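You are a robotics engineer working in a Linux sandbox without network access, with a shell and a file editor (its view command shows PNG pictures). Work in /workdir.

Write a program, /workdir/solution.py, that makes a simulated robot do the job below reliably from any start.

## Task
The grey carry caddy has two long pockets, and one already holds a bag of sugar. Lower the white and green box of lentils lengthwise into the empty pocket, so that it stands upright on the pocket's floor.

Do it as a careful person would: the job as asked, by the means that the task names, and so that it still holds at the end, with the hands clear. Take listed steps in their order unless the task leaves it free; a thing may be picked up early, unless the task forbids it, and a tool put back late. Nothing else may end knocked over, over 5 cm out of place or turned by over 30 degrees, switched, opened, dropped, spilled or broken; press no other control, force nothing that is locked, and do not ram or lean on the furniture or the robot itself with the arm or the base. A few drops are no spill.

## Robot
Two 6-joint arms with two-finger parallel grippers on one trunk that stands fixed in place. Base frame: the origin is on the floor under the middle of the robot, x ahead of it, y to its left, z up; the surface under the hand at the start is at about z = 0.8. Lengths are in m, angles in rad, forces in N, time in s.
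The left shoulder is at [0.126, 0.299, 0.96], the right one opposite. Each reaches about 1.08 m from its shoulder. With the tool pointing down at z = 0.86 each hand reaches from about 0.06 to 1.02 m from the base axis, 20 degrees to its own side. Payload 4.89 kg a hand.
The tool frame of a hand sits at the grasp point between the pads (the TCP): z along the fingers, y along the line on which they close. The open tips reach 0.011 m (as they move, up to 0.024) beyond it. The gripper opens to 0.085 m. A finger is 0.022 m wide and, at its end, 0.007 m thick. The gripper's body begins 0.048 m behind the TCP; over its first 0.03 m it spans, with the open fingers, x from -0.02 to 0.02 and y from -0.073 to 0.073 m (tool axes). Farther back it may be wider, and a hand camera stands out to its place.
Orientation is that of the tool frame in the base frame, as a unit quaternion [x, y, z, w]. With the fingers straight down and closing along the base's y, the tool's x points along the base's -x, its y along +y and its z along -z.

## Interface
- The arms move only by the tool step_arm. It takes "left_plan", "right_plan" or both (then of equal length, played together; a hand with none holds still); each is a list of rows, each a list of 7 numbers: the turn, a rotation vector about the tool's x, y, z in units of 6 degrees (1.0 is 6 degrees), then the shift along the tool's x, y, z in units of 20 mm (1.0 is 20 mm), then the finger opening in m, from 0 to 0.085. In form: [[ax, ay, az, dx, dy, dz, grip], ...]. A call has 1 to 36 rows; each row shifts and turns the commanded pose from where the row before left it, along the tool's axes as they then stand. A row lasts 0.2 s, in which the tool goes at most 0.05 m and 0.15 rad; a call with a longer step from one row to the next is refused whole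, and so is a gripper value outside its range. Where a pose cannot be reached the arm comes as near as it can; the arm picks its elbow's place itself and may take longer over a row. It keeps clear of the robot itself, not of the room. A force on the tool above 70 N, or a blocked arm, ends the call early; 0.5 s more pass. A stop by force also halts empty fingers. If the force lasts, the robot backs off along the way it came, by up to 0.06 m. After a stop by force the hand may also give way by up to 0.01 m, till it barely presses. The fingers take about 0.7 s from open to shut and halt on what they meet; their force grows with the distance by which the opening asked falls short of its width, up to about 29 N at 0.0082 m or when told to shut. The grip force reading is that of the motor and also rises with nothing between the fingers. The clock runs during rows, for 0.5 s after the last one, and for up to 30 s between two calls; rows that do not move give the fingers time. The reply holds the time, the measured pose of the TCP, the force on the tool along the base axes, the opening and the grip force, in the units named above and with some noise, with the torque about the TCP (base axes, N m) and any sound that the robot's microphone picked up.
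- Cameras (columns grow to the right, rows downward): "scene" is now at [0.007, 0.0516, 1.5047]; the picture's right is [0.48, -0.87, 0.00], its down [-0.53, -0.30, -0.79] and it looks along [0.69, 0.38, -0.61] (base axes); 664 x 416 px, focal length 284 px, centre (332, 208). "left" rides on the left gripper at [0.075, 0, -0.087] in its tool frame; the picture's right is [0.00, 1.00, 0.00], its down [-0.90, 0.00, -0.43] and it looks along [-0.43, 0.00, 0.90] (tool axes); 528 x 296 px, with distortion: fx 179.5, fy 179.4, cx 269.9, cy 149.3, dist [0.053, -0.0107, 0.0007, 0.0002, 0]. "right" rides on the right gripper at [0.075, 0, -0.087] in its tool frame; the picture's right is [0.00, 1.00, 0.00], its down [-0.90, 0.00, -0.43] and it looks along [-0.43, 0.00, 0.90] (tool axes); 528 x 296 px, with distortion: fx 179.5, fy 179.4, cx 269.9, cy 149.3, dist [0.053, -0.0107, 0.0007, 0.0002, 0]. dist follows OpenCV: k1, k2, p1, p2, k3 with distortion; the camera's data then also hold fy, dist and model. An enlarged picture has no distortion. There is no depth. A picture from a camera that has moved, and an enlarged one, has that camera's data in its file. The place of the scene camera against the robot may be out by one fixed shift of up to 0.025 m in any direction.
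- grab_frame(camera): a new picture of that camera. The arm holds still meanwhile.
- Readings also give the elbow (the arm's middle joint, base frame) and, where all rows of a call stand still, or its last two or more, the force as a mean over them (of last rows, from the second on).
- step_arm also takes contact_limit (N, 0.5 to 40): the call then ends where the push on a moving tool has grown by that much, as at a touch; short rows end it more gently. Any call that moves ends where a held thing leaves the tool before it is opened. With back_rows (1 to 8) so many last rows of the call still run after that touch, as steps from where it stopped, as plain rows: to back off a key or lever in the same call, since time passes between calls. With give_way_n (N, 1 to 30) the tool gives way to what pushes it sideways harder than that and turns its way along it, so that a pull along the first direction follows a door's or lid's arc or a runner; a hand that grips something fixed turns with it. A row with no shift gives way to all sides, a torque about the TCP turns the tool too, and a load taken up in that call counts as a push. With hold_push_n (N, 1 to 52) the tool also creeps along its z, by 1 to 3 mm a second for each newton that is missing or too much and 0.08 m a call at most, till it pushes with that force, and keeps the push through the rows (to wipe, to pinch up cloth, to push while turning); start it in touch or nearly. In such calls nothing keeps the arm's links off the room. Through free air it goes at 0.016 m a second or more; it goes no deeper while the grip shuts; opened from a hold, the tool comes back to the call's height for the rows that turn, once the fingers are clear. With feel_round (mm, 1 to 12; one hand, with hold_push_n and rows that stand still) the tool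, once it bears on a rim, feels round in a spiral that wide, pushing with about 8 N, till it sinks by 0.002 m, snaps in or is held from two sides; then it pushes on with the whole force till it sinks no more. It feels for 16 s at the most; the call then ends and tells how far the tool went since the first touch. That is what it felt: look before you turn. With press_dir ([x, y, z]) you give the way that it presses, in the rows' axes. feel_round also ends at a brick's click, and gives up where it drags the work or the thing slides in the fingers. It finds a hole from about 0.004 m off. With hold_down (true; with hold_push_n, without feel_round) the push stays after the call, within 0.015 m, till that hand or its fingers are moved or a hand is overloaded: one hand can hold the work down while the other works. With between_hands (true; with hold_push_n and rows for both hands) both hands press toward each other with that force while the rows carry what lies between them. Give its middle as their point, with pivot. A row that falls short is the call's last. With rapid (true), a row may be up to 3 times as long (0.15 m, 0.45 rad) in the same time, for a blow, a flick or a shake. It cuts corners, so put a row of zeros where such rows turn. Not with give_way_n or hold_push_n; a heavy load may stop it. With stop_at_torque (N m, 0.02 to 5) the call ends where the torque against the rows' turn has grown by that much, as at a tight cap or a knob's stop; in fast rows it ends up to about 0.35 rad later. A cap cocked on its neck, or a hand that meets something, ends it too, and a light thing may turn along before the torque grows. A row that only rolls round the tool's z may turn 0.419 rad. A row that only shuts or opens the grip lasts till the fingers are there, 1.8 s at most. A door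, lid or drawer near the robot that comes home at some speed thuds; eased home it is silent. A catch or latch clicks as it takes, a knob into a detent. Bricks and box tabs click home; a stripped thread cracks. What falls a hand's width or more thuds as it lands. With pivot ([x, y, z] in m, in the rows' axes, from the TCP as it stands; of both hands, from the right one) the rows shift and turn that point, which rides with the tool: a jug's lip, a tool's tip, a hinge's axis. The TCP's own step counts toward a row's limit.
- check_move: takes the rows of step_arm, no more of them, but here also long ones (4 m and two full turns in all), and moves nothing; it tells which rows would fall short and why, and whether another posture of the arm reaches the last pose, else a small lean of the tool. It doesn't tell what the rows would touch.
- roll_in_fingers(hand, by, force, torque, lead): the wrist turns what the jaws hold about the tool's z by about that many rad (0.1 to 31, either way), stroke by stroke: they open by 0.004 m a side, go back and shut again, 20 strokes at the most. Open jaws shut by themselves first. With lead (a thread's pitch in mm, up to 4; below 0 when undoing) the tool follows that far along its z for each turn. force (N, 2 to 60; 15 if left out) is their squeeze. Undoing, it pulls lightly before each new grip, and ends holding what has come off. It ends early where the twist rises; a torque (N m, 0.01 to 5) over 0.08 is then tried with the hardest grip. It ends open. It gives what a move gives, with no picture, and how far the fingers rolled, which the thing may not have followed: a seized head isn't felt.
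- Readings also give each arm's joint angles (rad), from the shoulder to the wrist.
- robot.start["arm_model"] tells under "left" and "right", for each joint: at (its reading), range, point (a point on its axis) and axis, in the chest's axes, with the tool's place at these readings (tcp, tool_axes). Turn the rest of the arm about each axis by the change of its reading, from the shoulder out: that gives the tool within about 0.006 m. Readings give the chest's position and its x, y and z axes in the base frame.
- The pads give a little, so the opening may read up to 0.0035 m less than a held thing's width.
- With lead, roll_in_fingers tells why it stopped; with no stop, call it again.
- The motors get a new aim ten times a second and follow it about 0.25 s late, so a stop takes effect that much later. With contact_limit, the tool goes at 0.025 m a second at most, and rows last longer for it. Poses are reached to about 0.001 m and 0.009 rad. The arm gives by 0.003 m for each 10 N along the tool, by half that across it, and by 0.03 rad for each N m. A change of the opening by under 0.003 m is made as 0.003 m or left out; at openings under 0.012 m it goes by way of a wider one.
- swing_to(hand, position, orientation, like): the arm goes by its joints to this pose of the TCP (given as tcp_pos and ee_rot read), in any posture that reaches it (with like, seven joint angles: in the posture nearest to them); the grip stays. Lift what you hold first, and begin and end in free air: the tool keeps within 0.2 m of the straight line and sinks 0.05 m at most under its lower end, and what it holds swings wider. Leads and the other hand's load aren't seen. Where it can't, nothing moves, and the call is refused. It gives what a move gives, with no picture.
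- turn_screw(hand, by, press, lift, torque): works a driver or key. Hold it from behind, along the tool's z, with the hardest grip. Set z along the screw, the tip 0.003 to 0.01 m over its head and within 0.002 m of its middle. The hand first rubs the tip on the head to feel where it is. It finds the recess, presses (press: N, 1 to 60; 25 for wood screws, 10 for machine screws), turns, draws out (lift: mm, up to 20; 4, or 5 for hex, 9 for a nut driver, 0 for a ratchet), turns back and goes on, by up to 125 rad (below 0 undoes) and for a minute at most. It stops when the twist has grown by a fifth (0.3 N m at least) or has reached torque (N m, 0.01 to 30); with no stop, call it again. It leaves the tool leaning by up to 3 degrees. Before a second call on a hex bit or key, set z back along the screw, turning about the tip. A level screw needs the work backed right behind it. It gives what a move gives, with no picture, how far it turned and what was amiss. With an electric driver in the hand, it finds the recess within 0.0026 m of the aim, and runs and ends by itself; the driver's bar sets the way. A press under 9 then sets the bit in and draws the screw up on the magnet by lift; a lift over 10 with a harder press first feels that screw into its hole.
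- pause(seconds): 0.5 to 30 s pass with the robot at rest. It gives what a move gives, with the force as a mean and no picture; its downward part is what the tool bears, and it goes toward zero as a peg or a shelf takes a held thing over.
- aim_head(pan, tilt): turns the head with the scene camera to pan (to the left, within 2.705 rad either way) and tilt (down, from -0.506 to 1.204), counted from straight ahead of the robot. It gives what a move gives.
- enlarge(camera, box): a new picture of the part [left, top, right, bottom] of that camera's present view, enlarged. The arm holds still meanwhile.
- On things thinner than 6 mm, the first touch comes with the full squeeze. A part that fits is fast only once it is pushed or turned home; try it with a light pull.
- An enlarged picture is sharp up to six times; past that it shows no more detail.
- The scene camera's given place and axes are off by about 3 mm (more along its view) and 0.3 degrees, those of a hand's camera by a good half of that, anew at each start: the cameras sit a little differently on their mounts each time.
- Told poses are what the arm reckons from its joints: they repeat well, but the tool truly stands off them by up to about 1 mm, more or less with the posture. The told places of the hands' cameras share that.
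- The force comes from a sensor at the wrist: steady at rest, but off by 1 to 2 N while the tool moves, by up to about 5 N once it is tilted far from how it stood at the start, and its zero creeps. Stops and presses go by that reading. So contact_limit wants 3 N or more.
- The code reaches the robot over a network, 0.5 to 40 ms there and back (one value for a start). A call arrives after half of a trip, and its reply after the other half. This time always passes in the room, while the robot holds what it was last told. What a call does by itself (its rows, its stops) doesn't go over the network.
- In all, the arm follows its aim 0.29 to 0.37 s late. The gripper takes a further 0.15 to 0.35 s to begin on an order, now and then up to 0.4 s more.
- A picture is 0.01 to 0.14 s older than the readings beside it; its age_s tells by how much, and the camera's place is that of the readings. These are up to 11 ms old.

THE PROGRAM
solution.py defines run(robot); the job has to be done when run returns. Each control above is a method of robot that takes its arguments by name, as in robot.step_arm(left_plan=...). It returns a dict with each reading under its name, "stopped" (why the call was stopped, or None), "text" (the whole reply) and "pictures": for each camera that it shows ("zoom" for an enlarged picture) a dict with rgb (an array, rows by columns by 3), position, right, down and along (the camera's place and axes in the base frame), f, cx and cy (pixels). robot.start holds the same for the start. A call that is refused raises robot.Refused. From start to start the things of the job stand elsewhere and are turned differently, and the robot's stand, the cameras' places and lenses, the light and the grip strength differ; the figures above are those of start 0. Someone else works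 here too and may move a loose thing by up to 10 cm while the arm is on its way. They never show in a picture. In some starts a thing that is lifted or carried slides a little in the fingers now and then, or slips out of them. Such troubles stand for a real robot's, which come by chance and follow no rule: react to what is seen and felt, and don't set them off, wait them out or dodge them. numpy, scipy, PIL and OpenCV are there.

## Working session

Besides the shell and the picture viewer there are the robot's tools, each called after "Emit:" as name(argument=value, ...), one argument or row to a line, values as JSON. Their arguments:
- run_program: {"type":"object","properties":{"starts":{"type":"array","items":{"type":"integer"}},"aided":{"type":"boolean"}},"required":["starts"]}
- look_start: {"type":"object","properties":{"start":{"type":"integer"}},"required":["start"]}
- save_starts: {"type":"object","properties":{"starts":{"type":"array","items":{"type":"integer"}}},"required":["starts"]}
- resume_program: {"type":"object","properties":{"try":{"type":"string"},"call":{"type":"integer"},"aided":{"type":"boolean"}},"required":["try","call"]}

Start 0 reads:
clock: 0.0
left_tcp_pos: [0.4407, 0.4736, 1.0318]
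left_ee_rot: [0.0, 1.0, 0.0, 0.001]
left_force: [0.0, 0.0, 0.0]
left_wrist_torque: [0.0, 0.0, 0.0]
left_opening: 0.0852
left_finger_force: 0.0
left_joint angles: [-0.497, -0.288, 0.0, 2.101, 1.813, 1.569, -0.497]
left_elbow: [-0.043, 0.3559, 1.3671]
right_tcp_pos: [0.3815, 0.0704, 1.1295]
right_ee_rot: [0.0, 1.0, 0.0, 0.0]
right_force: [0.0, 0.0, 0.0]
right_wrist_torque: [0.0, 0.0, 0.0]
right_opening: 0.0852
right_finger_force: 0.0
right_joint angles: [0.759, 0.187, 0.0, 1.4, 1.587, 1.571, 0.759]
right_elbow: [0.112, -0.3611, 1.378]
chest position: [-0.0, 0.0, 0.9598]
chest axes: [[1.0, -0.0002, 0.0], [0.0002, 1.0, 0.0], [0.0, 0.0, 1.0]]
head pan, tilt: [0.506, 0.656]
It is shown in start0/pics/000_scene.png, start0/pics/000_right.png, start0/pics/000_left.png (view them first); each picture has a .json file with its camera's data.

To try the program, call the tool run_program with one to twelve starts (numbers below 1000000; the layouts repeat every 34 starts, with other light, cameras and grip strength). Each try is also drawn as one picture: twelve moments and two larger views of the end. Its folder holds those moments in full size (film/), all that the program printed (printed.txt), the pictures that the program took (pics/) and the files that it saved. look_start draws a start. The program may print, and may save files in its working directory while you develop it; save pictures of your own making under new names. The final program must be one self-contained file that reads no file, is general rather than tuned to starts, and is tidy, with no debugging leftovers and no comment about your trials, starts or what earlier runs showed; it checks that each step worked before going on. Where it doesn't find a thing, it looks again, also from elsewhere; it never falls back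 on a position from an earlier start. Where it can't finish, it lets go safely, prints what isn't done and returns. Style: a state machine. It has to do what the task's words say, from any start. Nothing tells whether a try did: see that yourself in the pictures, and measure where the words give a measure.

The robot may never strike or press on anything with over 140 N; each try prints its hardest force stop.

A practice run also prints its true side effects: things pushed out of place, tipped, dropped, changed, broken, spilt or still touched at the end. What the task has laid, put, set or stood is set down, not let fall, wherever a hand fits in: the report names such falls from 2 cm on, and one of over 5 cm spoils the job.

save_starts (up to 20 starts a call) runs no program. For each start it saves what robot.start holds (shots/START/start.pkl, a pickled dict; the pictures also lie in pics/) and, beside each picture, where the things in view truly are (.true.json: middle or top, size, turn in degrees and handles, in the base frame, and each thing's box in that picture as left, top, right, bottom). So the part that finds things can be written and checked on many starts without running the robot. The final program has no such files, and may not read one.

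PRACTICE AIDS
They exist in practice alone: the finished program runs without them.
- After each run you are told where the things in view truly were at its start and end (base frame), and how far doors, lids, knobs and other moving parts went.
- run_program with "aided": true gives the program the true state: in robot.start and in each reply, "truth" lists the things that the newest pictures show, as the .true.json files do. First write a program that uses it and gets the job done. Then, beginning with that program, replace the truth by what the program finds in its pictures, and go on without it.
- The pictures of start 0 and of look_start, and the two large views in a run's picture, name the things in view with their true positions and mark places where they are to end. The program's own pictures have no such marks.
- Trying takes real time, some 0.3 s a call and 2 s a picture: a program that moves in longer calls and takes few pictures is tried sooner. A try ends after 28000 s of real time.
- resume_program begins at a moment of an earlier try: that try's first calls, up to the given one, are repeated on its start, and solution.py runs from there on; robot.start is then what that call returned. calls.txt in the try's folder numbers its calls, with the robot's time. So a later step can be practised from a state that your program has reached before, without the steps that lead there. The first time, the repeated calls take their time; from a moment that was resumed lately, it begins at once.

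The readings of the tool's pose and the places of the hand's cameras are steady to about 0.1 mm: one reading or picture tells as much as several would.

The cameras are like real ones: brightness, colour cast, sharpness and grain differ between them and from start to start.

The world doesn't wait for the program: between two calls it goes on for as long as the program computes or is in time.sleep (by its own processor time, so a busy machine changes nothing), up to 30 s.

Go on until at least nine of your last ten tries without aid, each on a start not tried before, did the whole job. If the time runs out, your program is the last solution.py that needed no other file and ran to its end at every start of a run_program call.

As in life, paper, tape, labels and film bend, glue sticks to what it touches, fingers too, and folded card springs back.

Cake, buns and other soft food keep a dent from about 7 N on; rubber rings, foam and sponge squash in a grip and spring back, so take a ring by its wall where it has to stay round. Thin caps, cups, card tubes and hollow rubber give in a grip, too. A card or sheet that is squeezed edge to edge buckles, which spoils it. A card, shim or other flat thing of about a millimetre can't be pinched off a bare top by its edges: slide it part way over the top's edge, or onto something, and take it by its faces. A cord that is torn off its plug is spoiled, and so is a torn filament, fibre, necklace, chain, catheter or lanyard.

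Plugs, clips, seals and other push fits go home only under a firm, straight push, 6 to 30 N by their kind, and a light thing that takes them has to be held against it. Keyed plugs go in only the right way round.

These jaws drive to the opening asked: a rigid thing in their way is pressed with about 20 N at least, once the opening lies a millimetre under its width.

```bash
cd /workdir; ls -laR . | head -50; cat start0/pics/*.json; nproc; python3 -c "import cv2, scipy, numpy; print(cv2.__version__, scipy.__version__, numpy.__version__)"
```

```text
.:
total 16
drwxr-xr-x  4 agent agent 4096 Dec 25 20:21 .
drwxr-xr-x 22 root  root  4096 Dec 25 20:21 ..
drwxr-xr-x  2 agent agent 4096 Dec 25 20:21 pics
drwxr-xr-x  3 agent agent 4096 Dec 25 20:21 start0

./pics:
total 8
drwxr-xr-x 2 agent agent 4096 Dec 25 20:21 .
drwxr-xr-x 4 agent agent 4096 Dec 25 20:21 ..

./start0:
total 12
drwxr-xr-x 3 agent agent 4096 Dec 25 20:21 .
drwxr-xr-x 4 agent agent 4096 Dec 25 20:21 ..
drwxr-xr-x 2 agent agent 4096 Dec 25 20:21 pics

./start0/pics:
total 884
drwxr-xr-x 2 agent agent   4096 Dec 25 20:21 .
drwxr-xr-x 3 agent agent   4096 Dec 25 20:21 ..
-rw-r--r-- 1 agent agent    274 Jan  1  1970 000_left.json
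-rw-r--r-- 1 agent agent 243341 Jan  1  1970 000_left.png
-rw-r--r-- 1 agent agent    271 Jan  1  1970 000_right.json
-rw-r--r-- 1 agent agent 207540 Jan  1  1970 000_right.png
-rw-r--r-- 1 agent agent    197 Jan  1  1970 000_scene.json
-rw-r--r-- 1 agent agent 426548 Jan  1  1970 000_scene.png
{"position": [0.3656, 0.4754, 1.1192], "right": [0.0011, 1.0, -0.0015], "down": [0.9022, -0.0003, 0.4311], "along": [0.4311, -0.0018, -0.9022], "f": 179.5, "cx": 269.9, "cy": 149.3, "fy": 179.4, "dist": [0.053, -0.0107, 0.0007, 0.0002, 0], "model": "radial", "age_s": 0.033}{"position": [0.3068, 0.0707, 1.2166], "right": [0.0007, 1.0, -0.0015], "down": [0.9031, -0.0, 0.4294], "along": [0.4294, -0.0016, -0.9031], "f": 179.5, "cx": 269.9, "cy": 149.3, "fy": 179.4, "dist": [0.053, -0.0107, 0.0007, 0.0002, 0], "model": "radial", "age_s": 0.048}{"position": [0.007, 0.0516, 1.5047], "right": [0.4849, -0.8746, 0.0], "down": [-0.5331, -0.2956, -0.7928], "along": [0.6933, 0.3844, -0.6095], "f": 283.8, "cx": 332.0, "cy": 208.0, "age_s": 0.047}2
4.12.0 1.16.1 2.3.5
```

View /workdir/start0/pics/000_scene.png

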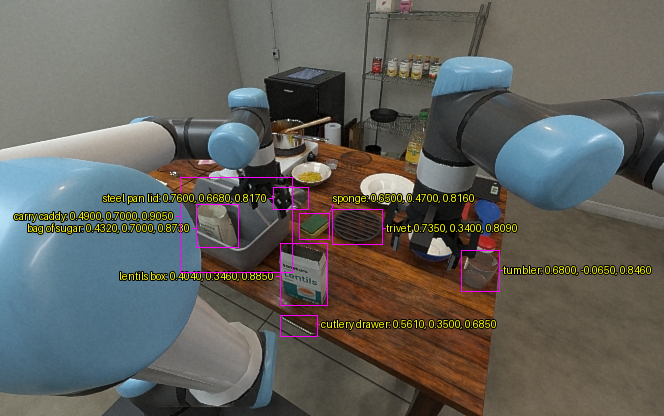

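View /workdir/start0/pics/000_right.png

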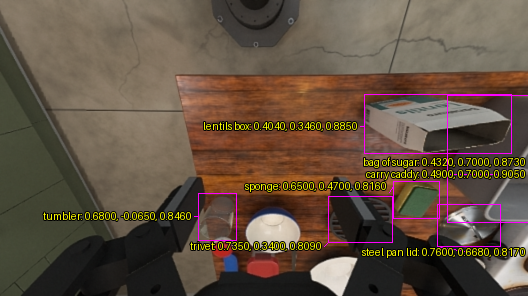

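View /workdir/start0/pics/000_left.png

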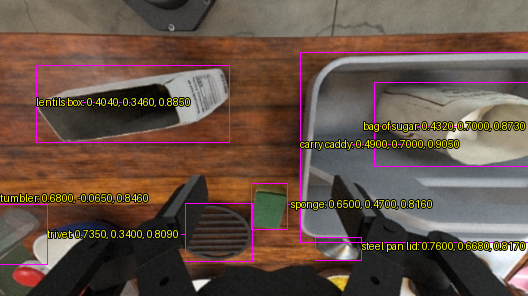

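Emit:
save_starts(
  starts=[0,1,2,3,4,5,6,7,8,9,10,11,12,13,14,15,16,17,18,19],
)

```text
shots/0: start.pkl, pics/000_scene.true.json, pics/000_right.true.json, pics/000_left.true.json
shots/1: start.pkl, pics/000_scene.true.json, pics/000_right.true.json, pics/000_left.true.json
shots/2: start.pkl, pics/000_scene.true.json, pics/000_right.true.json, pics/000_left.true.json
shots/3: start.pkl, pics/000_scene.true.json, pics/000_right.true.json, pics/000_left.true.json
shots/4: start.pkl, pics/000_scene.true.json, pics/000_right.true.json, pics/000_left.true.json
shots/5: start.pkl, pics/000_scene.true.json, pics/000_right.true.json, pics/000_left.true.json
shots/6: start.pkl, pics/000_scene.true.json, pics/000_right.true.json, pics/000_left.true.json
shots/7: start.pkl, pics/000_scene.true.json, pics/000_right.true.json, pics/000_left.true.json
shots/8: start.pkl, pics/000_scene.true.json, pics/000_right.true.json, pics/000_left.true.json
shots/9: start.pkl, pics/000_scene.true.json, pics/000_right.true.json, pics/000_left.true.json
shots/10: start.pkl, pics/000_scene.true.json, pics/000_right.true.json, pics/000_left.true.json
shots/11: start.pkl, pics/000_scene.true.json, pics/000_right.true.json, pics/000_left.true.json
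shots/12: start.pkl, pics/000_scene.true.json, pics/000_right.true.json, pics/000_left.true.json
shots/13: start.pkl, pics/000_scene.true.json, pics/000_right.true.json, pics/000_left.true.json
shots/14: start.pkl, pics/000_scene.true.json, pics/000_right.true.json, pics/000_left.true.json
shots/15: start.pkl, pics/000_scene.true.json, pics/000_right.true.json, pics/000_left.true.json
shots/16: start.pkl, pics/000_scene.true.json, pics/000_right.true.json, pics/000_left.true.json
shots/17: start.pkl, pics/000_scene.true.json, pics/000_right.true.json, pics/000_left.true.json
shots/18: start.pkl, pics/000_scene.true.json, pics/000_right.true.json, pics/000_left.true.json
shots/19: start.pkl, pics/000_scene.true.json, pics/000_right.true.json, pics/000_left.true.json
```

```bash
cd /workdir; ls shots/0 shots/0/pics; cat shots/0/pics/000_scene.true.json; python3 -c "
import pickle
d=pickle.load(open('shots/0/start.pkl','rb'))
for k,v in d.items():
    if k=='pictures':
        for c,p in v.items(): print(c,{a:(b if a!='rgb' else b.shape) for a,b in p.items()})
    else: print(k,repr(v))
"
```

```text
shots/0:
pics
start.pkl

shots/0/pics:
000_left.json
000_left.png
000_left.true.json
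000_right.json
000_right.png
000_right.true.json
000_scene.json
000_scene.png
000_scene.true.json
{"time_s": 0.0, "things": [{"name": "lentils box", "centre": [0.404, 0.346, 0.885], "size": [0.115, 0.048, 0.17], "yaw": 99.0, "tilt": 0, "foot_top_z": [0.8, 0.97], "box": [280, 243, 327, 305]}, {"name": "bag of sugar", "centre": [0.432, 0.7, 0.873], "size": [0.091, 0.064, 0.138], "yaw": -90.0, "tilt": 0, "foot_top_z": [0.804, 0.942], "box": [196, 204, 238, 247]}, {"name": "carry caddy", "centre": [0.49, 0.7, 0.905], "size": [0.36, 0.26, 0.21], "yaw": -90.0, "tilt": 0, "foot_top_z": [0.8, 1.01], "handles": [[0.49, 0.7, 0.998]], "box": [180, 177, 292, 272]}, {"name": "sponge", "centre": [0.65, 0.47, 0.816], "corners": [[0.699, 0.492, 0.803], [0.611, 0.507, 0.803], [0.601, 0.448, 0.817], [0.689, 0.433, 0.829]], "top_z": 0.832, "box": [299, 213, 329, 239]}, {"name": "cutlery drawer", "centre": [0.561, 0.35, 0.685], "handles": [[0.352, 0.35, 0.706]], "moves": "slides", "axis": [-1.0, 0.0, 0.0], "now": 0.0, "shut_open": [0.0, 0.33], "box": [280, 315, 317, 336]}, {"name": "trivet", "centre": [0.735, 0.34, 0.809], "size": [0.18, 0.18, 0.018], "yaw": -90.0, "tilt": 0, "foot_top_z": [0.8, 0.818], "box": [332, 209, 382, 244]}, {"name": "steel pan lid", "centre": [0.76, 0.668, 0.817], "size": [0.164, 0.164, 0.035], "yaw": -90.0, "tilt": 0, "foot_top_z": [0.8, 0.835], "handles": [[0.76, 0.668, 0.831]], "box": [273, 187, 308, 209]}, {"name": "tumbler", "centre": [0.68, -0.065, 0.846], "size": [0.08, 0.078, 0.092], "yaw": -90.0, "tilt": 0, "foot_top_z": [0.8, 0.892], "box": [461, 250, 499, 291]}]}stopped None
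text 'clock: 0.0\nleft_tcp_pos: [0.4407, 0.4736, 1.0318]\nleft_ee_rot: [0.0, 1.0, 0.0, 0.001]\nleft_force: [0.0, 0.0, 0.0]\nleft_wrist_torque: [0.0, 0.0, 0.0]\nleft_opening: 0.0852\nleft_finger_force: 0.0\nleft_joint angles: [-0.497, -0.288, 0.0, 2.101, 1.813, 1.569, -0.497]\nleft_elbow: [-0.043, 0.3559, 1.3671]\nright_tcp_pos: [0.3815, 0.0704, 1.1295]\nright_ee_rot: [0.0, 1.0, 0.0, 0.0]\nright_force: [0.0, 0.0, 0.0]\nright_wrist_torque: [0.0, 0.0, 0.0]\nright_opening: 0.0852\nright_finger_force: 0.0\nright_joint angles: [0.759, 0.187, 0.0, 1.4, 1.587, 1.571, 0.759]\nright_elbow: [0.112, -0.3611, 1.378]\nchest position: [-0.0, 0.0, 0.9598]\nchest axes: [[1.0, -0.0002, 0.0], [0.0002, 1.0, 0.0], [0.0, 0.0, 1.0]]\nhead pan, tilt: [0.506, 0.656]'
clock 0.0
left_tcp_pos [0.4407, 0.4736, 1.0318]
left_ee_rot [0.0, 1.0, 0.0, 0.001]
left_force [0.0, 0.0, 0.0]
left_wrist_torque [0.0, 0.0, 0.0]
left_opening 0.0852
left_finger_force 0.0
left_joint angles [-0.497, -0.288, 0.0, 2.101, 1.813, 1.569, -0.497]
left_elbow [-0.043, 0.3559, 1.3671]
right_tcp_pos [0.3815, 0.0704, 1.1295]
right_ee_rot [0.0, 1.0, 0.0, 0.0]
right_force [0.0, 0.0, 0.0]
right_wrist_torque [0.0, 0.0, 0.0]
right_opening 0.0852
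right_finger_force 0.0
right_joint angles [0.759, 0.187, 0.0, 1.4, 1.587, 1.571, 0.759]
right_elbow [0.112, -0.3611, 1.378]
chest position [-0.0, 0.0, 0.9598]
chest axes [[1.0, -0.0002, 0.0], [0.0002, 1.0, 0.0], [0.0, 0.0, 1.0]]
head pan, tilt [0.506, 0.656]
scene {'position': array([0.007 , 0.0516, 1.5047]), 'right': array([ 0.4849, -0.8746,  0.    ]), 'down': array([-0.5331, -0.2956, -0.7928]), 'along': array([ 0.6933,  0.3844, -0.6095]), 'f': 283.8, 'cx': 332.0, 'cy': 208.0, 'age_s': 0.047, 'rgb': (416, 664, 3)}
right {'position': array([0.3068, 0.0707, 1.2166]), 'right': array([ 7.0e-04,  1.0e+00, -1.5e-03]), 'down': array([ 0.9031, -0.    ,  0.4294]), 'along': array([ 0.4294, -0.0016, -0.9031]), 'f': 179.5, 'cx': 269.9, 'cy': 149.3, 'fy': 179.4, 'dist': array([ 0.053 , -0.0107,  0.0007,  0.0002,  0.    ]), 'model': 'radial', 'age_s': 0.048, 'rgb': (296, 528, 3)}
left {'position': array([0.3656, 0.4754, 1.1192]), 'right': array([ 0.0011,  1.    , -0.0015]), 'down': array([ 9.022e-01, -3.000e-04,  4.311e-01]), 'along': array([ 0.4311, -0.0018, -0.9022]), 'f': 179.5, 'cx': 269.9, 'cy': 149.3, 'fy': 179.4, 'dist': array([ 0.053 , -0.0107,  0.0007,  0.0002,  0.    ]), 'model': 'radial', 'age_s': 0.033, 'rgb': (296, 528, 3)}
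arm_model {'left': {'at': [-0.49707, -0.28833, 0.0, 2.10085, 1.81375, 1.56975, -0.49724], 'range': [[-2.96706, 2.96706], [-1.65806, 1.95477], [0.0, 0.0], [0.03491, 2.86234], [-1.15192, 4.76475], [-2.96706, 2.96706], [-3.05433, 3.05433]], 'point': [[0.06, 0.42, 0.0], [0.1258, 0.2987, 0.0], [0.1258, 0.2987, 0.0], [-0.0429, 0.3562, 0.4075], [0.2917, 0.5377, 0.3136], [0.3522, 0.4261, 0.3136], [0.4403, 0.4737, 0.2137]], 'axis': [[0.0, 0.0, -1.0], [-0.4769, 0.879, 0.0], [0.0, 0.0, 0.0], [-0.4769, 0.879, 0.0], [0.4769, -0.879, 0.0], [0.879, 0.4769, 0.0012], [-0.0015, 0.0003, 1.0]], 'slides': [False, False, False, False, False, False, False], 'tcp': [0.4405, 0.4737, 0.0717], 'tool_axes': [[-1.0, 0.0001, -0.0015], [0.0001, 1.0, -0.0003], [0.0015, -0.0003, -1.0]]}, 'right': {'at': [0.75974, 0.18675, 0.0, 1.39923, 1.58563, 1.57045, 0.75974], 'range': [[-2.96706, 2.96706], [-1.65806, 1.95477], [0.0, 0.0], [0.03491, 2.86234], [-1.15192, 4.76475], [-2.96706, 2.96706], [-3.05433, 3.05433]], 'point': [[0.06, -0.42, 0.0], [-0.035, -0.3199, 0.0], [-0.035, -0.3199, 0.0], [0.1124, -0.3606, 0.4176], [0.3966, -0.0907, 0.4117], [0.3091, 0.0014, 0.4117], [0.3816, 0.0703, 0.3117]], 'axis': [[0.0, 0.0, 1.0], [-0.6887, 0.7251, 0.0], [0.0, 0.0, 0.0], [-0.6887, 0.7251, 0.0], [0.6887, -0.7251, 0.0], [-0.7251, -0.6887, 0.0002], [-0.0004, 0.0, -1.0]], 'slides': [False, False, False, False, False, False, False], 'tcp': [0.3815, 0.0703, 0.1696], 'tool_axes': [[-1.0, 0.0001, 0.0004], [0.0001, 1.0, 0.0], [-0.0004, 0.0, -1.0]]}}
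```

Emit:
save_starts(
  starts=[20,21,22,23],
)

```text
shots/20: start.pkl, pics/000_scene.true.json, pics/000_right.true.json, pics/000_left.true.json
shots/21: start.pkl, pics/000_scene.true.json, pics/000_right.true.json, pics/000_left.true.json
shots/22: start.pkl, pics/000_scene.true.json, pics/000_right.true.json, pics/000_left.true.json
shots/23: start.pkl, pics/000_scene.true.json, pics/000_right.true.json, pics/000_left.true.json
```

```bash
cd /workdir; cat > ov.py <<'E'
import pickle, json, numpy as np, cv2
for s in range(24):
    d=pickle.load(open(f'shots/{s}/start.pkl','rb'))
    th={}
    for c in ['scene','left','right']:
        for t in json.load(open(f'shots/{s}/pics/000_{c}.true.json'))['things']: th[t['name']]=t
    print(s,'L',d['left_tcp_pos'],'R',d['right_tcp_pos'],d['head pan, tilt'],d['chest position'], d['pictures']['scene']['f'], d['pictures']['left']['f'])
    for n in ['lentils box','bag of sugar','carry caddy']:
        t=th.get(n)
        print('    ',n,t and {k:v for k,v in t.items() if k not in('name','box','handles')})
    print('    ',[(n,t['centre']) for n,t in th.items() if n not in ['lentils box','bag of sugar','carry caddy']])
for k in range(4):
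    ims=[cv2.imread(f'shots/{s}/pics/000_scene.png') for s in range(6*k,6*k+6)]
    cv2.imwrite(f'pics/ov{k}.png',np.vstack([np.hstack(ims[i:i+2]) for i in (0,2,4)]))
E
python3 ov.py
```

```text
0 L [0.4407, 0.4736, 1.0318] R [0.3815, 0.0704, 1.1295] [0.506, 0.656] [-0.0, 0.0, 0.9598] 283.8 179.5
     lentils box {'centre': [0.404, 0.346, 0.885], 'size': [0.115, 0.048, 0.17], 'yaw': 99.0, 'tilt': 0, 'foot_top_z': [0.8, 0.97]}
     bag of sugar {'centre': [0.432, 0.7, 0.873], 'size': [0.091, 0.064, 0.138], 'yaw': -90.0, 'tilt': 0, 'foot_top_z': [0.804, 0.942]}
     carry caddy {'centre': [0.49, 0.7, 0.905], 'size': [0.36, 0.26, 0.21], 'yaw': -90.0, 'tilt': 0, 'foot_top_z': [0.8, 1.01]}
     [('sponge', [0.65, 0.47, 0.816]), ('cutlery drawer', [0.561, 0.35, 0.685]), ('trivet', [0.735, 0.34, 0.809]), ('steel pan lid', [0.76, 0.668, 0.817]), ('tumbler', [0.68, -0.065, 0.846])]
1 L [0.5566, 0.2532, 1.0494] R [0.6286, -0.3441, 1.0286] [-0.187, 0.613] [0.0001, -0.0002, 0.96] 260.3 179.5
     lentils box {'centre': [0.578, -0.189, 0.885], 'size': [0.115, 0.048, 0.17], 'yaw': 36.0, 'tilt': 0, 'foot_top_z': [0.8, 0.97]}
     bag of sugar {'centre': [0.871, 0.19, 0.873], 'size': [0.091, 0.064, 0.138], 'yaw': -135.0, 'tilt': 0, 'foot_top_z': [0.804, 0.942]}
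     carry caddy {'centre': [0.912, 0.149, 0.905], 'size': [0.36, 0.26, 0.21], 'yaw': -135.0, 'tilt': 0, 'foot_top_z': [0.8, 1.01]}
     [('cereal bowl', [0.644, -0.459, 0.834]), ('tumbler', [0.506, -0.527, 0.846]), ('trivet', [0.831, -0.279, 0.809]), ('kitchen timer dial', [0.594, -0.622, 0.848]), ('lid', [0.764, -0.622, 0.859]), ('kitchen timer', [0.594, -0.622, 0.817]), ('food box', [0.764, -0.622, 0.83]), ('sponge', [0.863, -0.127, 0.816]), ('cutlery drawer', [0.715, -0.149, 0.685]), ('pasta bowl', [0.976, -0.467, 0.822])]
2 L [0.6155, 0.2552, 1.099] R [0.5282, -0.1871, 1.0822] [0.248, 0.637] [-0.0, 0.0001, 0.96] 313.6 179.5
     lentils box {'centre': [0.726, 0.008, 0.885], 'size': [0.115, 0.048, 0.17], 'yaw': -88.0, 'tilt': 0, 'foot_top_z': [0.8, 0.97]}
     bag of sugar {'centre': [0.906, 0.225, 0.873], 'size': [0.091, 0.064, 0.138], 'yaw': -135.0, 'tilt': 0, 'foot_top_z': [0.804, 0.942]}
     carry caddy {'centre': [0.948, 0.184, 0.905], 'size': [0.36, 0.26, 0.21], 'yaw': -135.0, 'tilt': 0, 'foot_top_z': [0.8, 1.01]}
     [('cereal bowl', [0.679, -0.424, 0.834]), ('tumbler', [0.541, -0.491, 0.846]), ('trivet', [0.866, -0.244, 0.809])]
3 L [0.5755, 0.1689, 1.0822] R [0.5821, -0.3332, 1.125] [-0.154, 0.733] [0.0, 0.0001, 0.9599] 313.9 179.5
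     lentils box {'centre': [0.485, -0.247, 0.885], 'size': [0.115, 0.048, 0.17], 'yaw': -138.0, 'tilt': 0, 'foot_top_z': [0.8, 0.97]}
     bag of sugar {'centre': [0.871, 0.19, 0.873], 'size': [0.091, 0.064, 0.138], 'yaw': -135.0, 'tilt': 0, 'foot_top_z': [0.804, 0.942]}
     carry caddy {'centre': [0.912, 0.149, 0.905], 'size': [0.36, 0.26, 0.21], 'yaw': -135.0, 'tilt': 0, 'foot_top_z': [0.8, 1.01]}
     [('cereal bowl', [0.644, -0.459, 0.834]), ('tumbler', [0.506, -0.527, 0.846]), ('kitchen timer dial', [0.594, -0.622, 0.848]), ('trivet', [0.831, -0.279, 0.809]), ('kitchen timer', [0.594, -0.622, 0.817]), ('lid', [0.764, -0.622, 0.859])]
4 L [0.6747, 0.2985, 1.0573] R [0.6526, -0.3816, 1.0968] [-0.269, 0.677] [0.0, -0.0001, 0.9599] 249.5 179.5
     lentils box {'centre': [0.561, -0.17, 0.885], 'size': [0.115, 0.048, 0.17], 'yaw': -164.0, 'tilt': 0, 'foot_top_z': [0.8, 0.97]}
     bag of sugar {'centre': [0.871, 0.19, 0.873], 'size': [0.091, 0.064, 0.138], 'yaw': -135.0, 'tilt': 0, 'foot_top_z': [0.804, 0.942]}
     carry caddy {'centre': [0.912, 0.148, 0.905], 'size': [0.36, 0.26, 0.21], 'yaw': -135.0, 'tilt': 0, 'foot_top_z': [0.8, 1.01]}
     [('cereal bowl', [0.643, -0.46, 0.834]), ('tumbler', [0.506, -0.527, 0.846]), ('trivet', [0.831, -0.279, 0.809]), ('kitchen timer dial', [0.594, -0.622, 0.848]), ('lid', [0.764, -0.622, 0.859]), ('kitchen timer', [0.594, -0.622, 0.817]), ('food box', [0.764, -0.622, 0.83]), ('pasta bowl', [0.976, -0.467, 0.822]), ('sponge', [0.863, -0.127, 0.816])]
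5 L [0.5459, 0.1263, 1.1254] R [0.6915, -0.3654, 1.0539] [-0.017, 0.719] [0.0002, 0.0, 0.96] 274.6 179.5
     lentils box {'centre': [0.46, -0.212, 0.885], 'size': [0.115, 0.048, 0.17], 'yaw': 102.0, 'tilt': 0, 'foot_top_z': [0.8, 0.97]}
     bag of sugar {'centre': [0.835, 0.155, 0.873], 'size': [0.091, 0.064, 0.138], 'yaw': -135.0, 'tilt': 0, 'foot_top_z': [0.804, 0.942]}
     carry caddy {'centre': [0.877, 0.113, 0.905], 'size': [0.36, 0.26, 0.21], 'yaw': -135.0, 'tilt': 0, 'foot_top_z': [0.8, 1.01]}
     [('trivet', [0.795, -0.315, 0.809]), ('cereal bowl', [0.608, -0.495, 0.834]), ('sponge', [0.827, -0.163, 0.816]), ('lid', [0.728, -0.658, 0.859]), ('pasta bowl', [0.94, -0.502, 0.822]), ('tumbler', [0.47, -0.562, 0.846]), ('food box', [0.728, -0.658, 0.83]), ('kitchen timer dial', [0.559, -0.658, 0.848]), ('kitchen timer', [0.559, -0.658, 0.817]), ('cutlery drawer', [0.679, -0.184, 0.685]), ('serving spoon', [0.841, -0.622, 0.811])]
6 L [0.5566, 0.2925, 1.0451] R [0.675, -0.2142, 1.0365] [-0.051, 0.695] [-0.0002, -0.0001, 0.9603] 257.2 179.5
     lentils box {'centre': [0.587, -0.068, 0.885], 'size': [0.115, 0.048, 0.17], 'yaw': -115.0, 'tilt': 0, 'foot_top_z': [0.8, 0.97]}
     bag of sugar {'centre': [0.906, 0.225, 0.873], 'size': [0.091, 0.064, 0.138], 'yaw': -135.0, 'tilt': 0, 'foot_top_z': [0.804, 0.942]}
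     carry caddy {'centre': [0.947, 0.184, 0.905], 'size': [0.36, 0.26, 0.21], 'yaw': -135.0, 'tilt': 0, 'foot_top_z': [0.8, 1.01]}
     [('cereal bowl', [0.679, -0.424, 0.834]), ('trivet', [0.866, -0.244, 0.809]), ('sponge', [0.898, -0.092, 0.816]), ('tumbler', [0.541, -0.491, 0.846]), ('cutlery drawer', [0.75, -0.113, 0.685]), ('kitchen timer dial', [0.629, -0.587, 0.848]), ('lid', [0.799, -0.587, 0.859]), ('kitchen timer', [0.629, -0.587, 0.817]), ('food box', [0.799, -0.587, 0.83])]
7 L [0.5274, 0.2923, 1.0865] R [0.5793, -0.3046, 1.0335] [0.246, 0.787] [0.0001, -0.0, 0.96] 313.6 179.5
     lentils box {'centre': [0.544, -0.093, 0.885], 'size': [0.115, 0.048, 0.17], 'yaw': 139.0, 'tilt': 0, 'foot_top_z': [0.8, 0.97]}
     bag of sugar {'centre': [0.871, 0.19, 0.873], 'size': [0.091, 0.064, 0.138], 'yaw': -135.0, 'tilt': 0, 'foot_top_z': [0.804, 0.942]}
     carry caddy None
     [('cereal bowl', [0.644, -0.459, 0.834]), ('tumbler', [0.506, -0.527, 0.846]), ('trivet', [0.831, -0.279, 0.809]), ('kitchen timer dial', [0.594, -0.622, 0.848]), ('kitchen timer', [0.594, -0.622, 0.817]), ('sponge', [0.863, -0.127, 0.816]), ('cutlery drawer', [0.715, -0.149, 0.685]), ('lid', [0.764, -0.622, 0.859]), ('food box', [0.764, -0.622, 0.83])]
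8 L [0.6281, 0.2907, 1.0597] R [0.5308, -0.1796, 1.0692] [-0.319, 0.902] [0.0001, 0.0001, 0.9599] 340.6 179.5
     lentils box {'centre': [0.455, -0.081, 0.885], 'size': [0.115, 0.048, 0.17], 'yaw': -42.0, 'tilt': 0, 'foot_top_z': [0.8, 0.97]}
     bag of sugar {'centre': [0.835, 0.225, 0.873], 'size': [0.091, 0.064, 0.138], 'yaw': -135.0, 'tilt': 0, 'foot_top_z': [0.804, 0.942]}
     carry caddy {'centre': [0.877, 0.184, 0.905], 'size': [0.36, 0.26, 0.21], 'yaw': -135.0, 'tilt': 0, 'foot_top_z': [0.8, 1.01]}
     [('cereal bowl', [0.608, -0.424, 0.834]), ('trivet', [0.795, -0.244, 0.809]), ('tumbler', [0.47, -0.491, 0.846]), ('sponge', [0.827, -0.092, 0.816]), ('cutlery drawer', [0.679, -0.114, 0.685])]
9 L [0.5433, 0.1404, 1.1241] R [0.6112, -0.3943, 1.1185] [-0.161, 0.703] [0.0001, 0.0001, 0.9601] 287.9 179.5
     lentils box {'centre': [0.52, -0.265, 0.885], 'size': [0.115, 0.048, 0.17], 'yaw': 91.0, 'tilt': 0, 'foot_top_z': [0.8, 0.97]}
     bag of sugar {'centre': [0.871, 0.19, 0.873], 'size': [0.091, 0.064, 0.138], 'yaw': -135.0, 'tilt': 0, 'foot_top_z': [0.804, 0.942]}
     carry caddy None
     [('cereal bowl', [0.643, -0.46, 0.834]), ('tumbler', [0.506, -0.527, 0.846]), ('kitchen timer dial', [0.594, -0.622, 0.848]), ('lid', [0.764, -0.622, 0.859]), ('kitchen timer', [0.594, -0.622, 0.817]), ('trivet', [0.831, -0.279, 0.809]), ('food box', [0.764, -0.622, 0.83])]
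10 L [0.5954, 0.0827, 1.0668] R [0.5795, -0.3423, 1.0819] [-0.086, 0.745] [0.0002, 0.0001, 0.96] 261.3 179.5
     lentils box {'centre': [0.359, -0.29, 0.885], 'size': [0.115, 0.048, 0.17], 'yaw': 48.0, 'tilt': 0, 'foot_top_z': [0.8, 0.97]}
     bag of sugar {'centre': [0.835, 0.155, 0.873], 'size': [0.091, 0.064, 0.138], 'yaw': -135.0, 'tilt': 0, 'foot_top_z': [0.804, 0.942]}
     carry caddy {'centre': [0.877, 0.113, 0.905], 'size': [0.36, 0.26, 0.21], 'yaw': -135.0, 'tilt': 0, 'foot_top_z': [0.8, 1.01]}
     [('cereal bowl', [0.608, -0.495, 0.834]), ('trivet', [0.796, -0.315, 0.809]), ('tumbler', [0.47, -0.562, 0.846]), ('kitchen timer dial', [0.559, -0.658, 0.848]), ('sponge', [0.827, -0.162, 0.816]), ('lid', [0.728, -0.657, 0.859]), ('kitchen timer', [0.559, -0.658, 0.817]), ('food box', [0.728, -0.657, 0.83]), ('cutlery drawer', [0.679, -0.184, 0.685])]
11 L [0.5554, 0.3664, 1.0729] R [0.6273, -0.1936, 1.0788] [0.232, 0.586] [0.0001, -0.0, 0.96] 309.7 179.5
     lentils box {'centre': [0.667, 0.032, 0.885], 'size': [0.115, 0.048, 0.17], 'yaw': -57.0, 'tilt': 0, 'foot_top_z': [0.8, 0.97]}
     bag of sugar {'centre': [0.835, 0.225, 0.873], 'size': [0.091, 0.064, 0.138], 'yaw': -135.0, 'tilt': 0, 'foot_top_z': [0.804, 0.942]}
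     carry caddy {'centre': [0.877, 0.184, 0.905], 'size': [0.36, 0.26, 0.21], 'yaw': -135.0, 'tilt': 0, 'foot_top_z': [0.8, 1.01]}Traceback (most recent call last):
  File "/workdir/ov.py", line 11, in <module>
    print('    ',[(n,t['centre']) for n,t in th.items() if n not in ['lentils box','bag of sugar','carry caddy']])
                     ~^^^^^^^^^^
KeyError: 'centre'
```

```bash
cd /workdir; sed -i "s/(n,t\['centre'\])/(n,t.get('centre'))/; s/range(24)/range(11,24)/" ov.py; python3 ov.py | cut -c1-330
```

```text
11 L [0.5554, 0.3664, 1.0729] R [0.6273, -0.1936, 1.0788] [0.232, 0.586] [0.0001, -0.0, 0.96] 309.7 179.5
     lentils box {'centre': [0.667, 0.032, 0.885], 'size': [0.115, 0.048, 0.17], 'yaw': -57.0, 'tilt': 0, 'foot_top_z': [0.8, 0.97]}
     bag of sugar {'centre': [0.835, 0.225, 0.873], 'size': [0.091, 0.064, 0.138], 'yaw': -135.0, 'tilt': 0, 'foot_top_z': [0.804, 0.942]}
     carry caddy {'centre': [0.877, 0.184, 0.905], 'size': [0.36, 0.26, 0.21], 'yaw': -135.0, 'tilt': 0, 'foot_top_z': [0.8, 1.01]}
     [('caddy', None), ('trivet', [0.796, -0.244, 0.809]), ('cereal bowl', [0.608, -0.424, 0.834]), ('sponge', [0.827, -0.092, 0.816]), ('cutlery drawer', [0.679, -0.113, 0.685]), ('tumbler', [0.47, -0.491, 0.846])]
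12 L [0.6853, 0.3364, 1.0747] R [0.5515, -0.0996, 1.0362] [-0.25, 0.653] [-0.0, 0.0001, 0.96] 249.2 179.5
     lentils box {'centre': [0.711, 0.048, 0.885], 'size': [0.115, 0.048, 0.17], 'yaw': -1.0, 'tilt': 0, 'foot_top_z': [0.8, 0.97]}
     bag of sugar {'centre': [0.871, 0.261, 0.873], 'size': [0.091, 0.064, 0.138], 'yaw': -135.0, 'tilt': 0, 'foot_top_z': [0.804, 0.942]}
     carry caddy {'centre': [0.912, 0.219, 0.905], 'size': [0.36, 0.26, 0.21], 'yaw': -135.0, 'tilt': 0, 'foot_top_z': [0.8, 1.01]}
     [('cereal bowl', [0.644, -0.389, 0.834]), ('trivet', [0.831, -0.208, 0.809]), ('sponge', [0.863, -0.056, 0.816]), ('cutlery drawer', [0.715, -0.078, 0.685]), ('tumbler', [0.506, -0.456, 0.846])]
13 L [0.6791, 0.2865, 1.045] R [0.5322, -0.1761, 1.08] [-0.356, 0.834] [-0.0, 0.0001, 0.9601] 315.0 179.5
     lentils box {'centre': [0.572, -0.155, 0.885], 'size': [0.115, 0.048, 0.17], 'yaw': 6.0, 'tilt': 0, 'foot_top_z': [0.8, 0.97]}
     bag of sugar {'centre': [0.835, 0.225, 0.873], 'size': [0.091, 0.064, 0.138], 'yaw': -135.0, 'tilt': 0, 'foot_top_z': [0.804, 0.942]}
     carry caddy {'centre': [0.877, 0.184, 0.905], 'size': [0.36, 0.26, 0.21], 'yaw': -135.0, 'tilt': 0, 'foot_top_z': [0.8, 1.01]}
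     [('cereal bowl', [0.608, -0.424, 0.834]), ('trivet', [0.795, -0.244, 0.809]), ('sponge', [0.827, -0.092, 0.816]), ('tumbler', [0.47, -0.491, 0.846]), ('cutlery drawer', [0.679, -0.114, 0.685])]
14 L [0.5904, 0.1762, 1.1297] R [0.674, -0.4209, 1.0297] [-0.463, 0.848] [-0.0, 0.0, 0.9599] 265.5 179.5
     lentils box {'centre': [0.479, -0.364, 0.885], 'size': [0.115, 0.048, 0.17], 'yaw': -25.0, 'tilt': 0, 'foot_top_z': [0.8, 0.97]}
     bag of sugar {'centre': [0.871, 0.19, 0.873], 'size': [0.091, 0.064, 0.138], 'yaw': -135.0, 'tilt': 0, 'foot_top_z': [0.804, 0.942]}
     carry caddy {'centre': [0.912, 0.149, 0.905], 'size': [0.36, 0.26, 0.21], 'yaw': -135.0, 'tilt': 0, 'foot_top_z': [0.8, 1.01]}
     [('cereal bowl', [0.644, -0.459, 0.834]), ('lid', [0.764, -0.622, 0.859]), ('tumbler', [0.506, -0.527, 0.846]), ('kitchen timer dial', [0.594, -0.622, 0.848]), ('food box', [0.764, -0.622, 0.83]), ('trivet', [0.831, -0.279, 0.809]), ('kitchen timer', [0.594, -0.622, 0.817]), ('pasta bowl', [0.976, -0.467, 0.822]), ('serving
15 L [0.3758, 0.5263, 1.1049] R [0.5602, 0.0109, 1.0861] [0.33, 0.894] [0.0001, -0.0001, 0.96] 270.8 179.5
     lentils box {'centre': [0.394, 0.117, 0.885], 'size': [0.115, 0.048, 0.17], 'yaw': 136.0, 'tilt': 0, 'foot_top_z': [0.8, 0.97]}
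     bag of sugar {'centre': [0.432, 0.7, 0.873], 'size': [0.091, 0.064, 0.138], 'yaw': -90.0, 'tilt': 0, 'foot_top_z': [0.804, 0.942]}
     carry caddy {'centre': [0.49, 0.7, 0.905], 'size': [0.36, 0.26, 0.21], 'yaw': -90.0, 'tilt': 0, 'foot_top_z': [0.8, 1.01]}
     [('tumbler', [0.68, -0.065, 0.846]), ('cereal bowl', [0.73, 0.08, 0.834]), ('kitchen timer dial', [0.81, -0.07, 0.848]), ('kitchen timer', [0.81, -0.07, 0.817]), ('sponge', [0.65, 0.47, 0.816]), ('lid', [0.93, 0.05, 0.859])]
16 L [0.6017, 0.145, 1.1055] R [0.5084, -0.2365, 1.0771] [-0.309, 0.592] [0.0001, -0.0001, 0.9599] 281.8 179.5
     lentils box {'centre': [0.607, -0.288, 0.885], 'size': [0.115, 0.048, 0.17], 'yaw': 142.0, 'tilt': 0, 'foot_top_z': [0.8, 0.97]}
     bag of sugar {'centre': [0.871, 0.19, 0.873], 'size': [0.091, 0.064, 0.138], 'yaw': -135.0, 'tilt': 0, 'foot_top_z': [0.804, 0.942]}
     carry caddy {'centre': [0.912, 0.148, 0.905], 'size': [0.36, 0.26, 0.21], 'yaw': -135.0, 'tilt': 0, 'foot_top_z': [0.8, 1.01]}
     [('cereal bowl', [0.643, -0.46, 0.834]), ('tumbler', [0.506, -0.527, 0.846]), ('trivet', [0.831, -0.279, 0.809])]
17 L [0.6344, 0.1485, 1.069] R [0.6441, -0.355, 1.1175] [-0.248, 0.52] [-0.0001, 0.0001, 0.9601] 262.1 179.5
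     lentils box {'centre': [0.663, -0.224, 0.885], 'size': [0.115, 0.048, 0.17], 'yaw': 12.0, 'tilt': 0, 'foot_top_z': [0.8, 0.97]}
     bag of sugar {'centre': [0.871, 0.19, 0.873], 'size': [0.091, 0.064, 0.138], 'yaw': -135.0, 'tilt': 0, 'foot_top_z': [0.804, 0.942]}
     carry caddy {'centre': [0.912, 0.148, 0.905], 'size': [0.36, 0.26, 0.21], 'yaw': -135.0, 'tilt': 0, 'foot_top_z': [0.8, 1.01]}
     [('caddy', None), ('cereal bowl', [0.643, -0.46, 0.834]), ('tumbler', [0.506, -0.527, 0.846]), ('trivet', [0.831, -0.279, 0.809]), ('kitchen timer dial', [0.594, -0.622, 0.848]), ('lid', [0.764, -0.622, 0.859]), ('kitchen timer', [0.594, -0.622, 0.817]), ('food box', [0.764, -0.622, 0.83]), ('sponge', [0.863, -0.127, 0.816]
18 L [0.5474, 0.1206, 1.1157] R [0.5051, -0.2426, 1.1307] [0.106, 0.784] [-0.0001, 0.0001, 0.96] 271.9 179.5
     lentils box {'centre': [0.41, -0.209, 0.885], 'size': [0.115, 0.048, 0.17], 'yaw': -143.0, 'tilt': 0, 'foot_top_z': [0.8, 0.97]}
     bag of sugar {'centre': [0.835, 0.155, 0.873], 'size': [0.091, 0.064, 0.138], 'yaw': -135.0, 'tilt': 0, 'foot_top_z': [0.804, 0.942]}
     carry caddy {'centre': [0.877, 0.113, 0.905], 'size': [0.36, 0.26, 0.21], 'yaw': -135.0, 'tilt': 0, 'foot_top_z': [0.8, 1.01]}
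     [('cereal bowl', [0.608, -0.495, 0.834]), ('trivet', [0.795, -0.315, 0.809]), ('tumbler', [0.47, -0.562, 0.846])]
19 L [0.5361, 0.165, 1.0395] R [0.524, -0.3274, 1.1218] [-0.271, 0.925] [-0.0001, -0.0001, 0.9601] 292.6 179.5
     lentils box {'centre': [0.564, -0.259, 0.885], 'size': [0.115, 0.048, 0.17], 'yaw': 126.0, 'tilt': 0, 'foot_top_z': [0.8, 0.97]}
     bag of sugar {'centre': [0.871, 0.19, 0.873], 'size': [0.091, 0.064, 0.138], 'yaw': -135.0, 'tilt': 0, 'foot_top_z': [0.804, 0.942]}
     carry caddy {'centre': [0.912, 0.149, 0.905], 'size': [0.36, 0.26, 0.21], 'yaw': -135.0, 'tilt': 0, 'foot_top_z': [0.8, 1.01]}
     [('cereal bowl', [0.644, -0.459, 0.834]), ('tumbler', [0.506, -0.527, 0.846]), ('kitchen timer dial', [0.594, -0.622, 0.848]), ('kitchen timer', [0.594, -0.622, 0.817]), ('trivet', [0.831, -0.279, 0.809])]
20 L [0.5825, 0.2759, 1.0475] R [0.5995, -0.2641, 1.0399] [-0.019, 0.852] [0.0, 0.0001, 0.9601] 309.1 179.5
     lentils box {'centre': [0.593, -0.189, 0.885], 'size': [0.115, 0.048, 0.17], 'yaw': 14.0, 'tilt': 0, 'foot_top_z': [0.8, 0.97]}
     bag of sugar {'centre': [0.906, 0.225, 0.873], 'size': [0.091, 0.064, 0.138], 'yaw': -135.0, 'tilt': 0, 'foot_top_z': [0.804, 0.942]}
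     carry caddy {'centre': [0.947, 0.184, 0.905], 'size': [0.36, 0.26, 0.21], 'yaw': -135.0, 'tilt': 0, 'foot_top_z': [0.8, 1.01]}
     [('cereal bowl', [0.679, -0.424, 0.834]), ('tumbler', [0.541, -0.491, 0.846]), ('trivet', [0.866, -0.244, 0.809]), ('kitchen timer dial', [0.629, -0.587, 0.848]), ('kitchen timer', [0.629, -0.587, 0.817]), ('sponge', [0.898, -0.092, 0.816]), ('cutlery drawer', [0.75, -0.113, 0.685]), ('lid', [0.799, -0.587, 0.859]), ('food 
21 L [0.5321, 0.1765, 1.1318] R [0.4813, -0.348, 1.0708] [-0.152, 0.7] [-0.0001, -0.0002, 0.9599] 296.6 179.5
     lentils box {'centre': [0.616, -0.313, 0.885], 'size': [0.115, 0.048, 0.17], 'yaw': 7.0, 'tilt': 0, 'foot_top_z': [0.8, 0.97]}
     bag of sugar None
     carry caddy None
     [('tumbler', [0.541, -0.562, 0.846]), ('cereal bowl', [0.679, -0.495, 0.834]), ('kitchen timer dial', [0.629, -0.657, 0.848]), ('kitchen timer', [0.629, -0.657, 0.817])]
22 L [0.5663, 0.2759, 1.0725] R [0.5131, -0.2259, 1.0877] [-0.38, 0.927] [-0.0, 0.0001, 0.9599] 317.3 179.5
     lentils box {'centre': [0.533, -0.072, 0.885], 'size': [0.115, 0.048, 0.17], 'yaw': -173.0, 'tilt': 0, 'foot_top_z': [0.8, 0.97]}
     bag of sugar {'centre': [0.835, 0.155, 0.873], 'size': [0.091, 0.064, 0.138], 'yaw': -135.0, 'tilt': 0, 'foot_top_z': [0.804, 0.942]}
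     carry caddy {'centre': [0.877, 0.113, 0.905], 'size': [0.36, 0.26, 0.21], 'yaw': -135.0, 'tilt': 0, 'foot_top_z': [0.8, 1.01]}
     [('cereal bowl', [0.608, -0.495, 0.834]), ('trivet', [0.795, -0.315, 0.809]), ('sponge', [0.827, -0.163, 0.816]), ('tumbler', [0.47, -0.562, 0.846]), ('cutlery drawer', [0.679, -0.184, 0.685])]
23 L [0.5229, 0.2016, 1.0839] R [0.5628, -0.2589, 1.045] [-0.302, 0.897] [0.0001, 0.0, 0.9598] 301.1 179.5
     lentils box {'centre': [0.444, -0.182, 0.824], 'size': [0.115, 0.048, 0.17], 'yaw': -46.0, 'tilt': 90, 'foot_top_z': [0.8, 0.848]}
     bag of sugar {'centre': [0.835, 0.225, 0.873], 'size': [0.091, 0.064, 0.138], 'yaw': -135.0, 'tilt': 0, 'foot_top_z': [0.804, 0.942]}
     carry caddy {'centre': [0.877, 0.184, 0.905], 'size': [0.36, 0.26, 0.21], 'yaw': -135.0, 'tilt': 0, 'foot_top_z': [0.8, 1.01]}
     [('cereal bowl', [0.608, -0.424, 0.834]), ('trivet', [0.795, -0.244, 0.809]), ('tumbler', [0.47, -0.491, 0.846]), ('kitchen timer dial', [0.559, -0.587, 0.848]), ('sponge', [0.827, -0.092, 0.816]), ('kitchen timer', [0.559, -0.587, 0.817]), ('cutlery drawer', [0.679, -0.114, 0.685]), ('lid', [0.728, -0.587, 0.859]), ('food 
```

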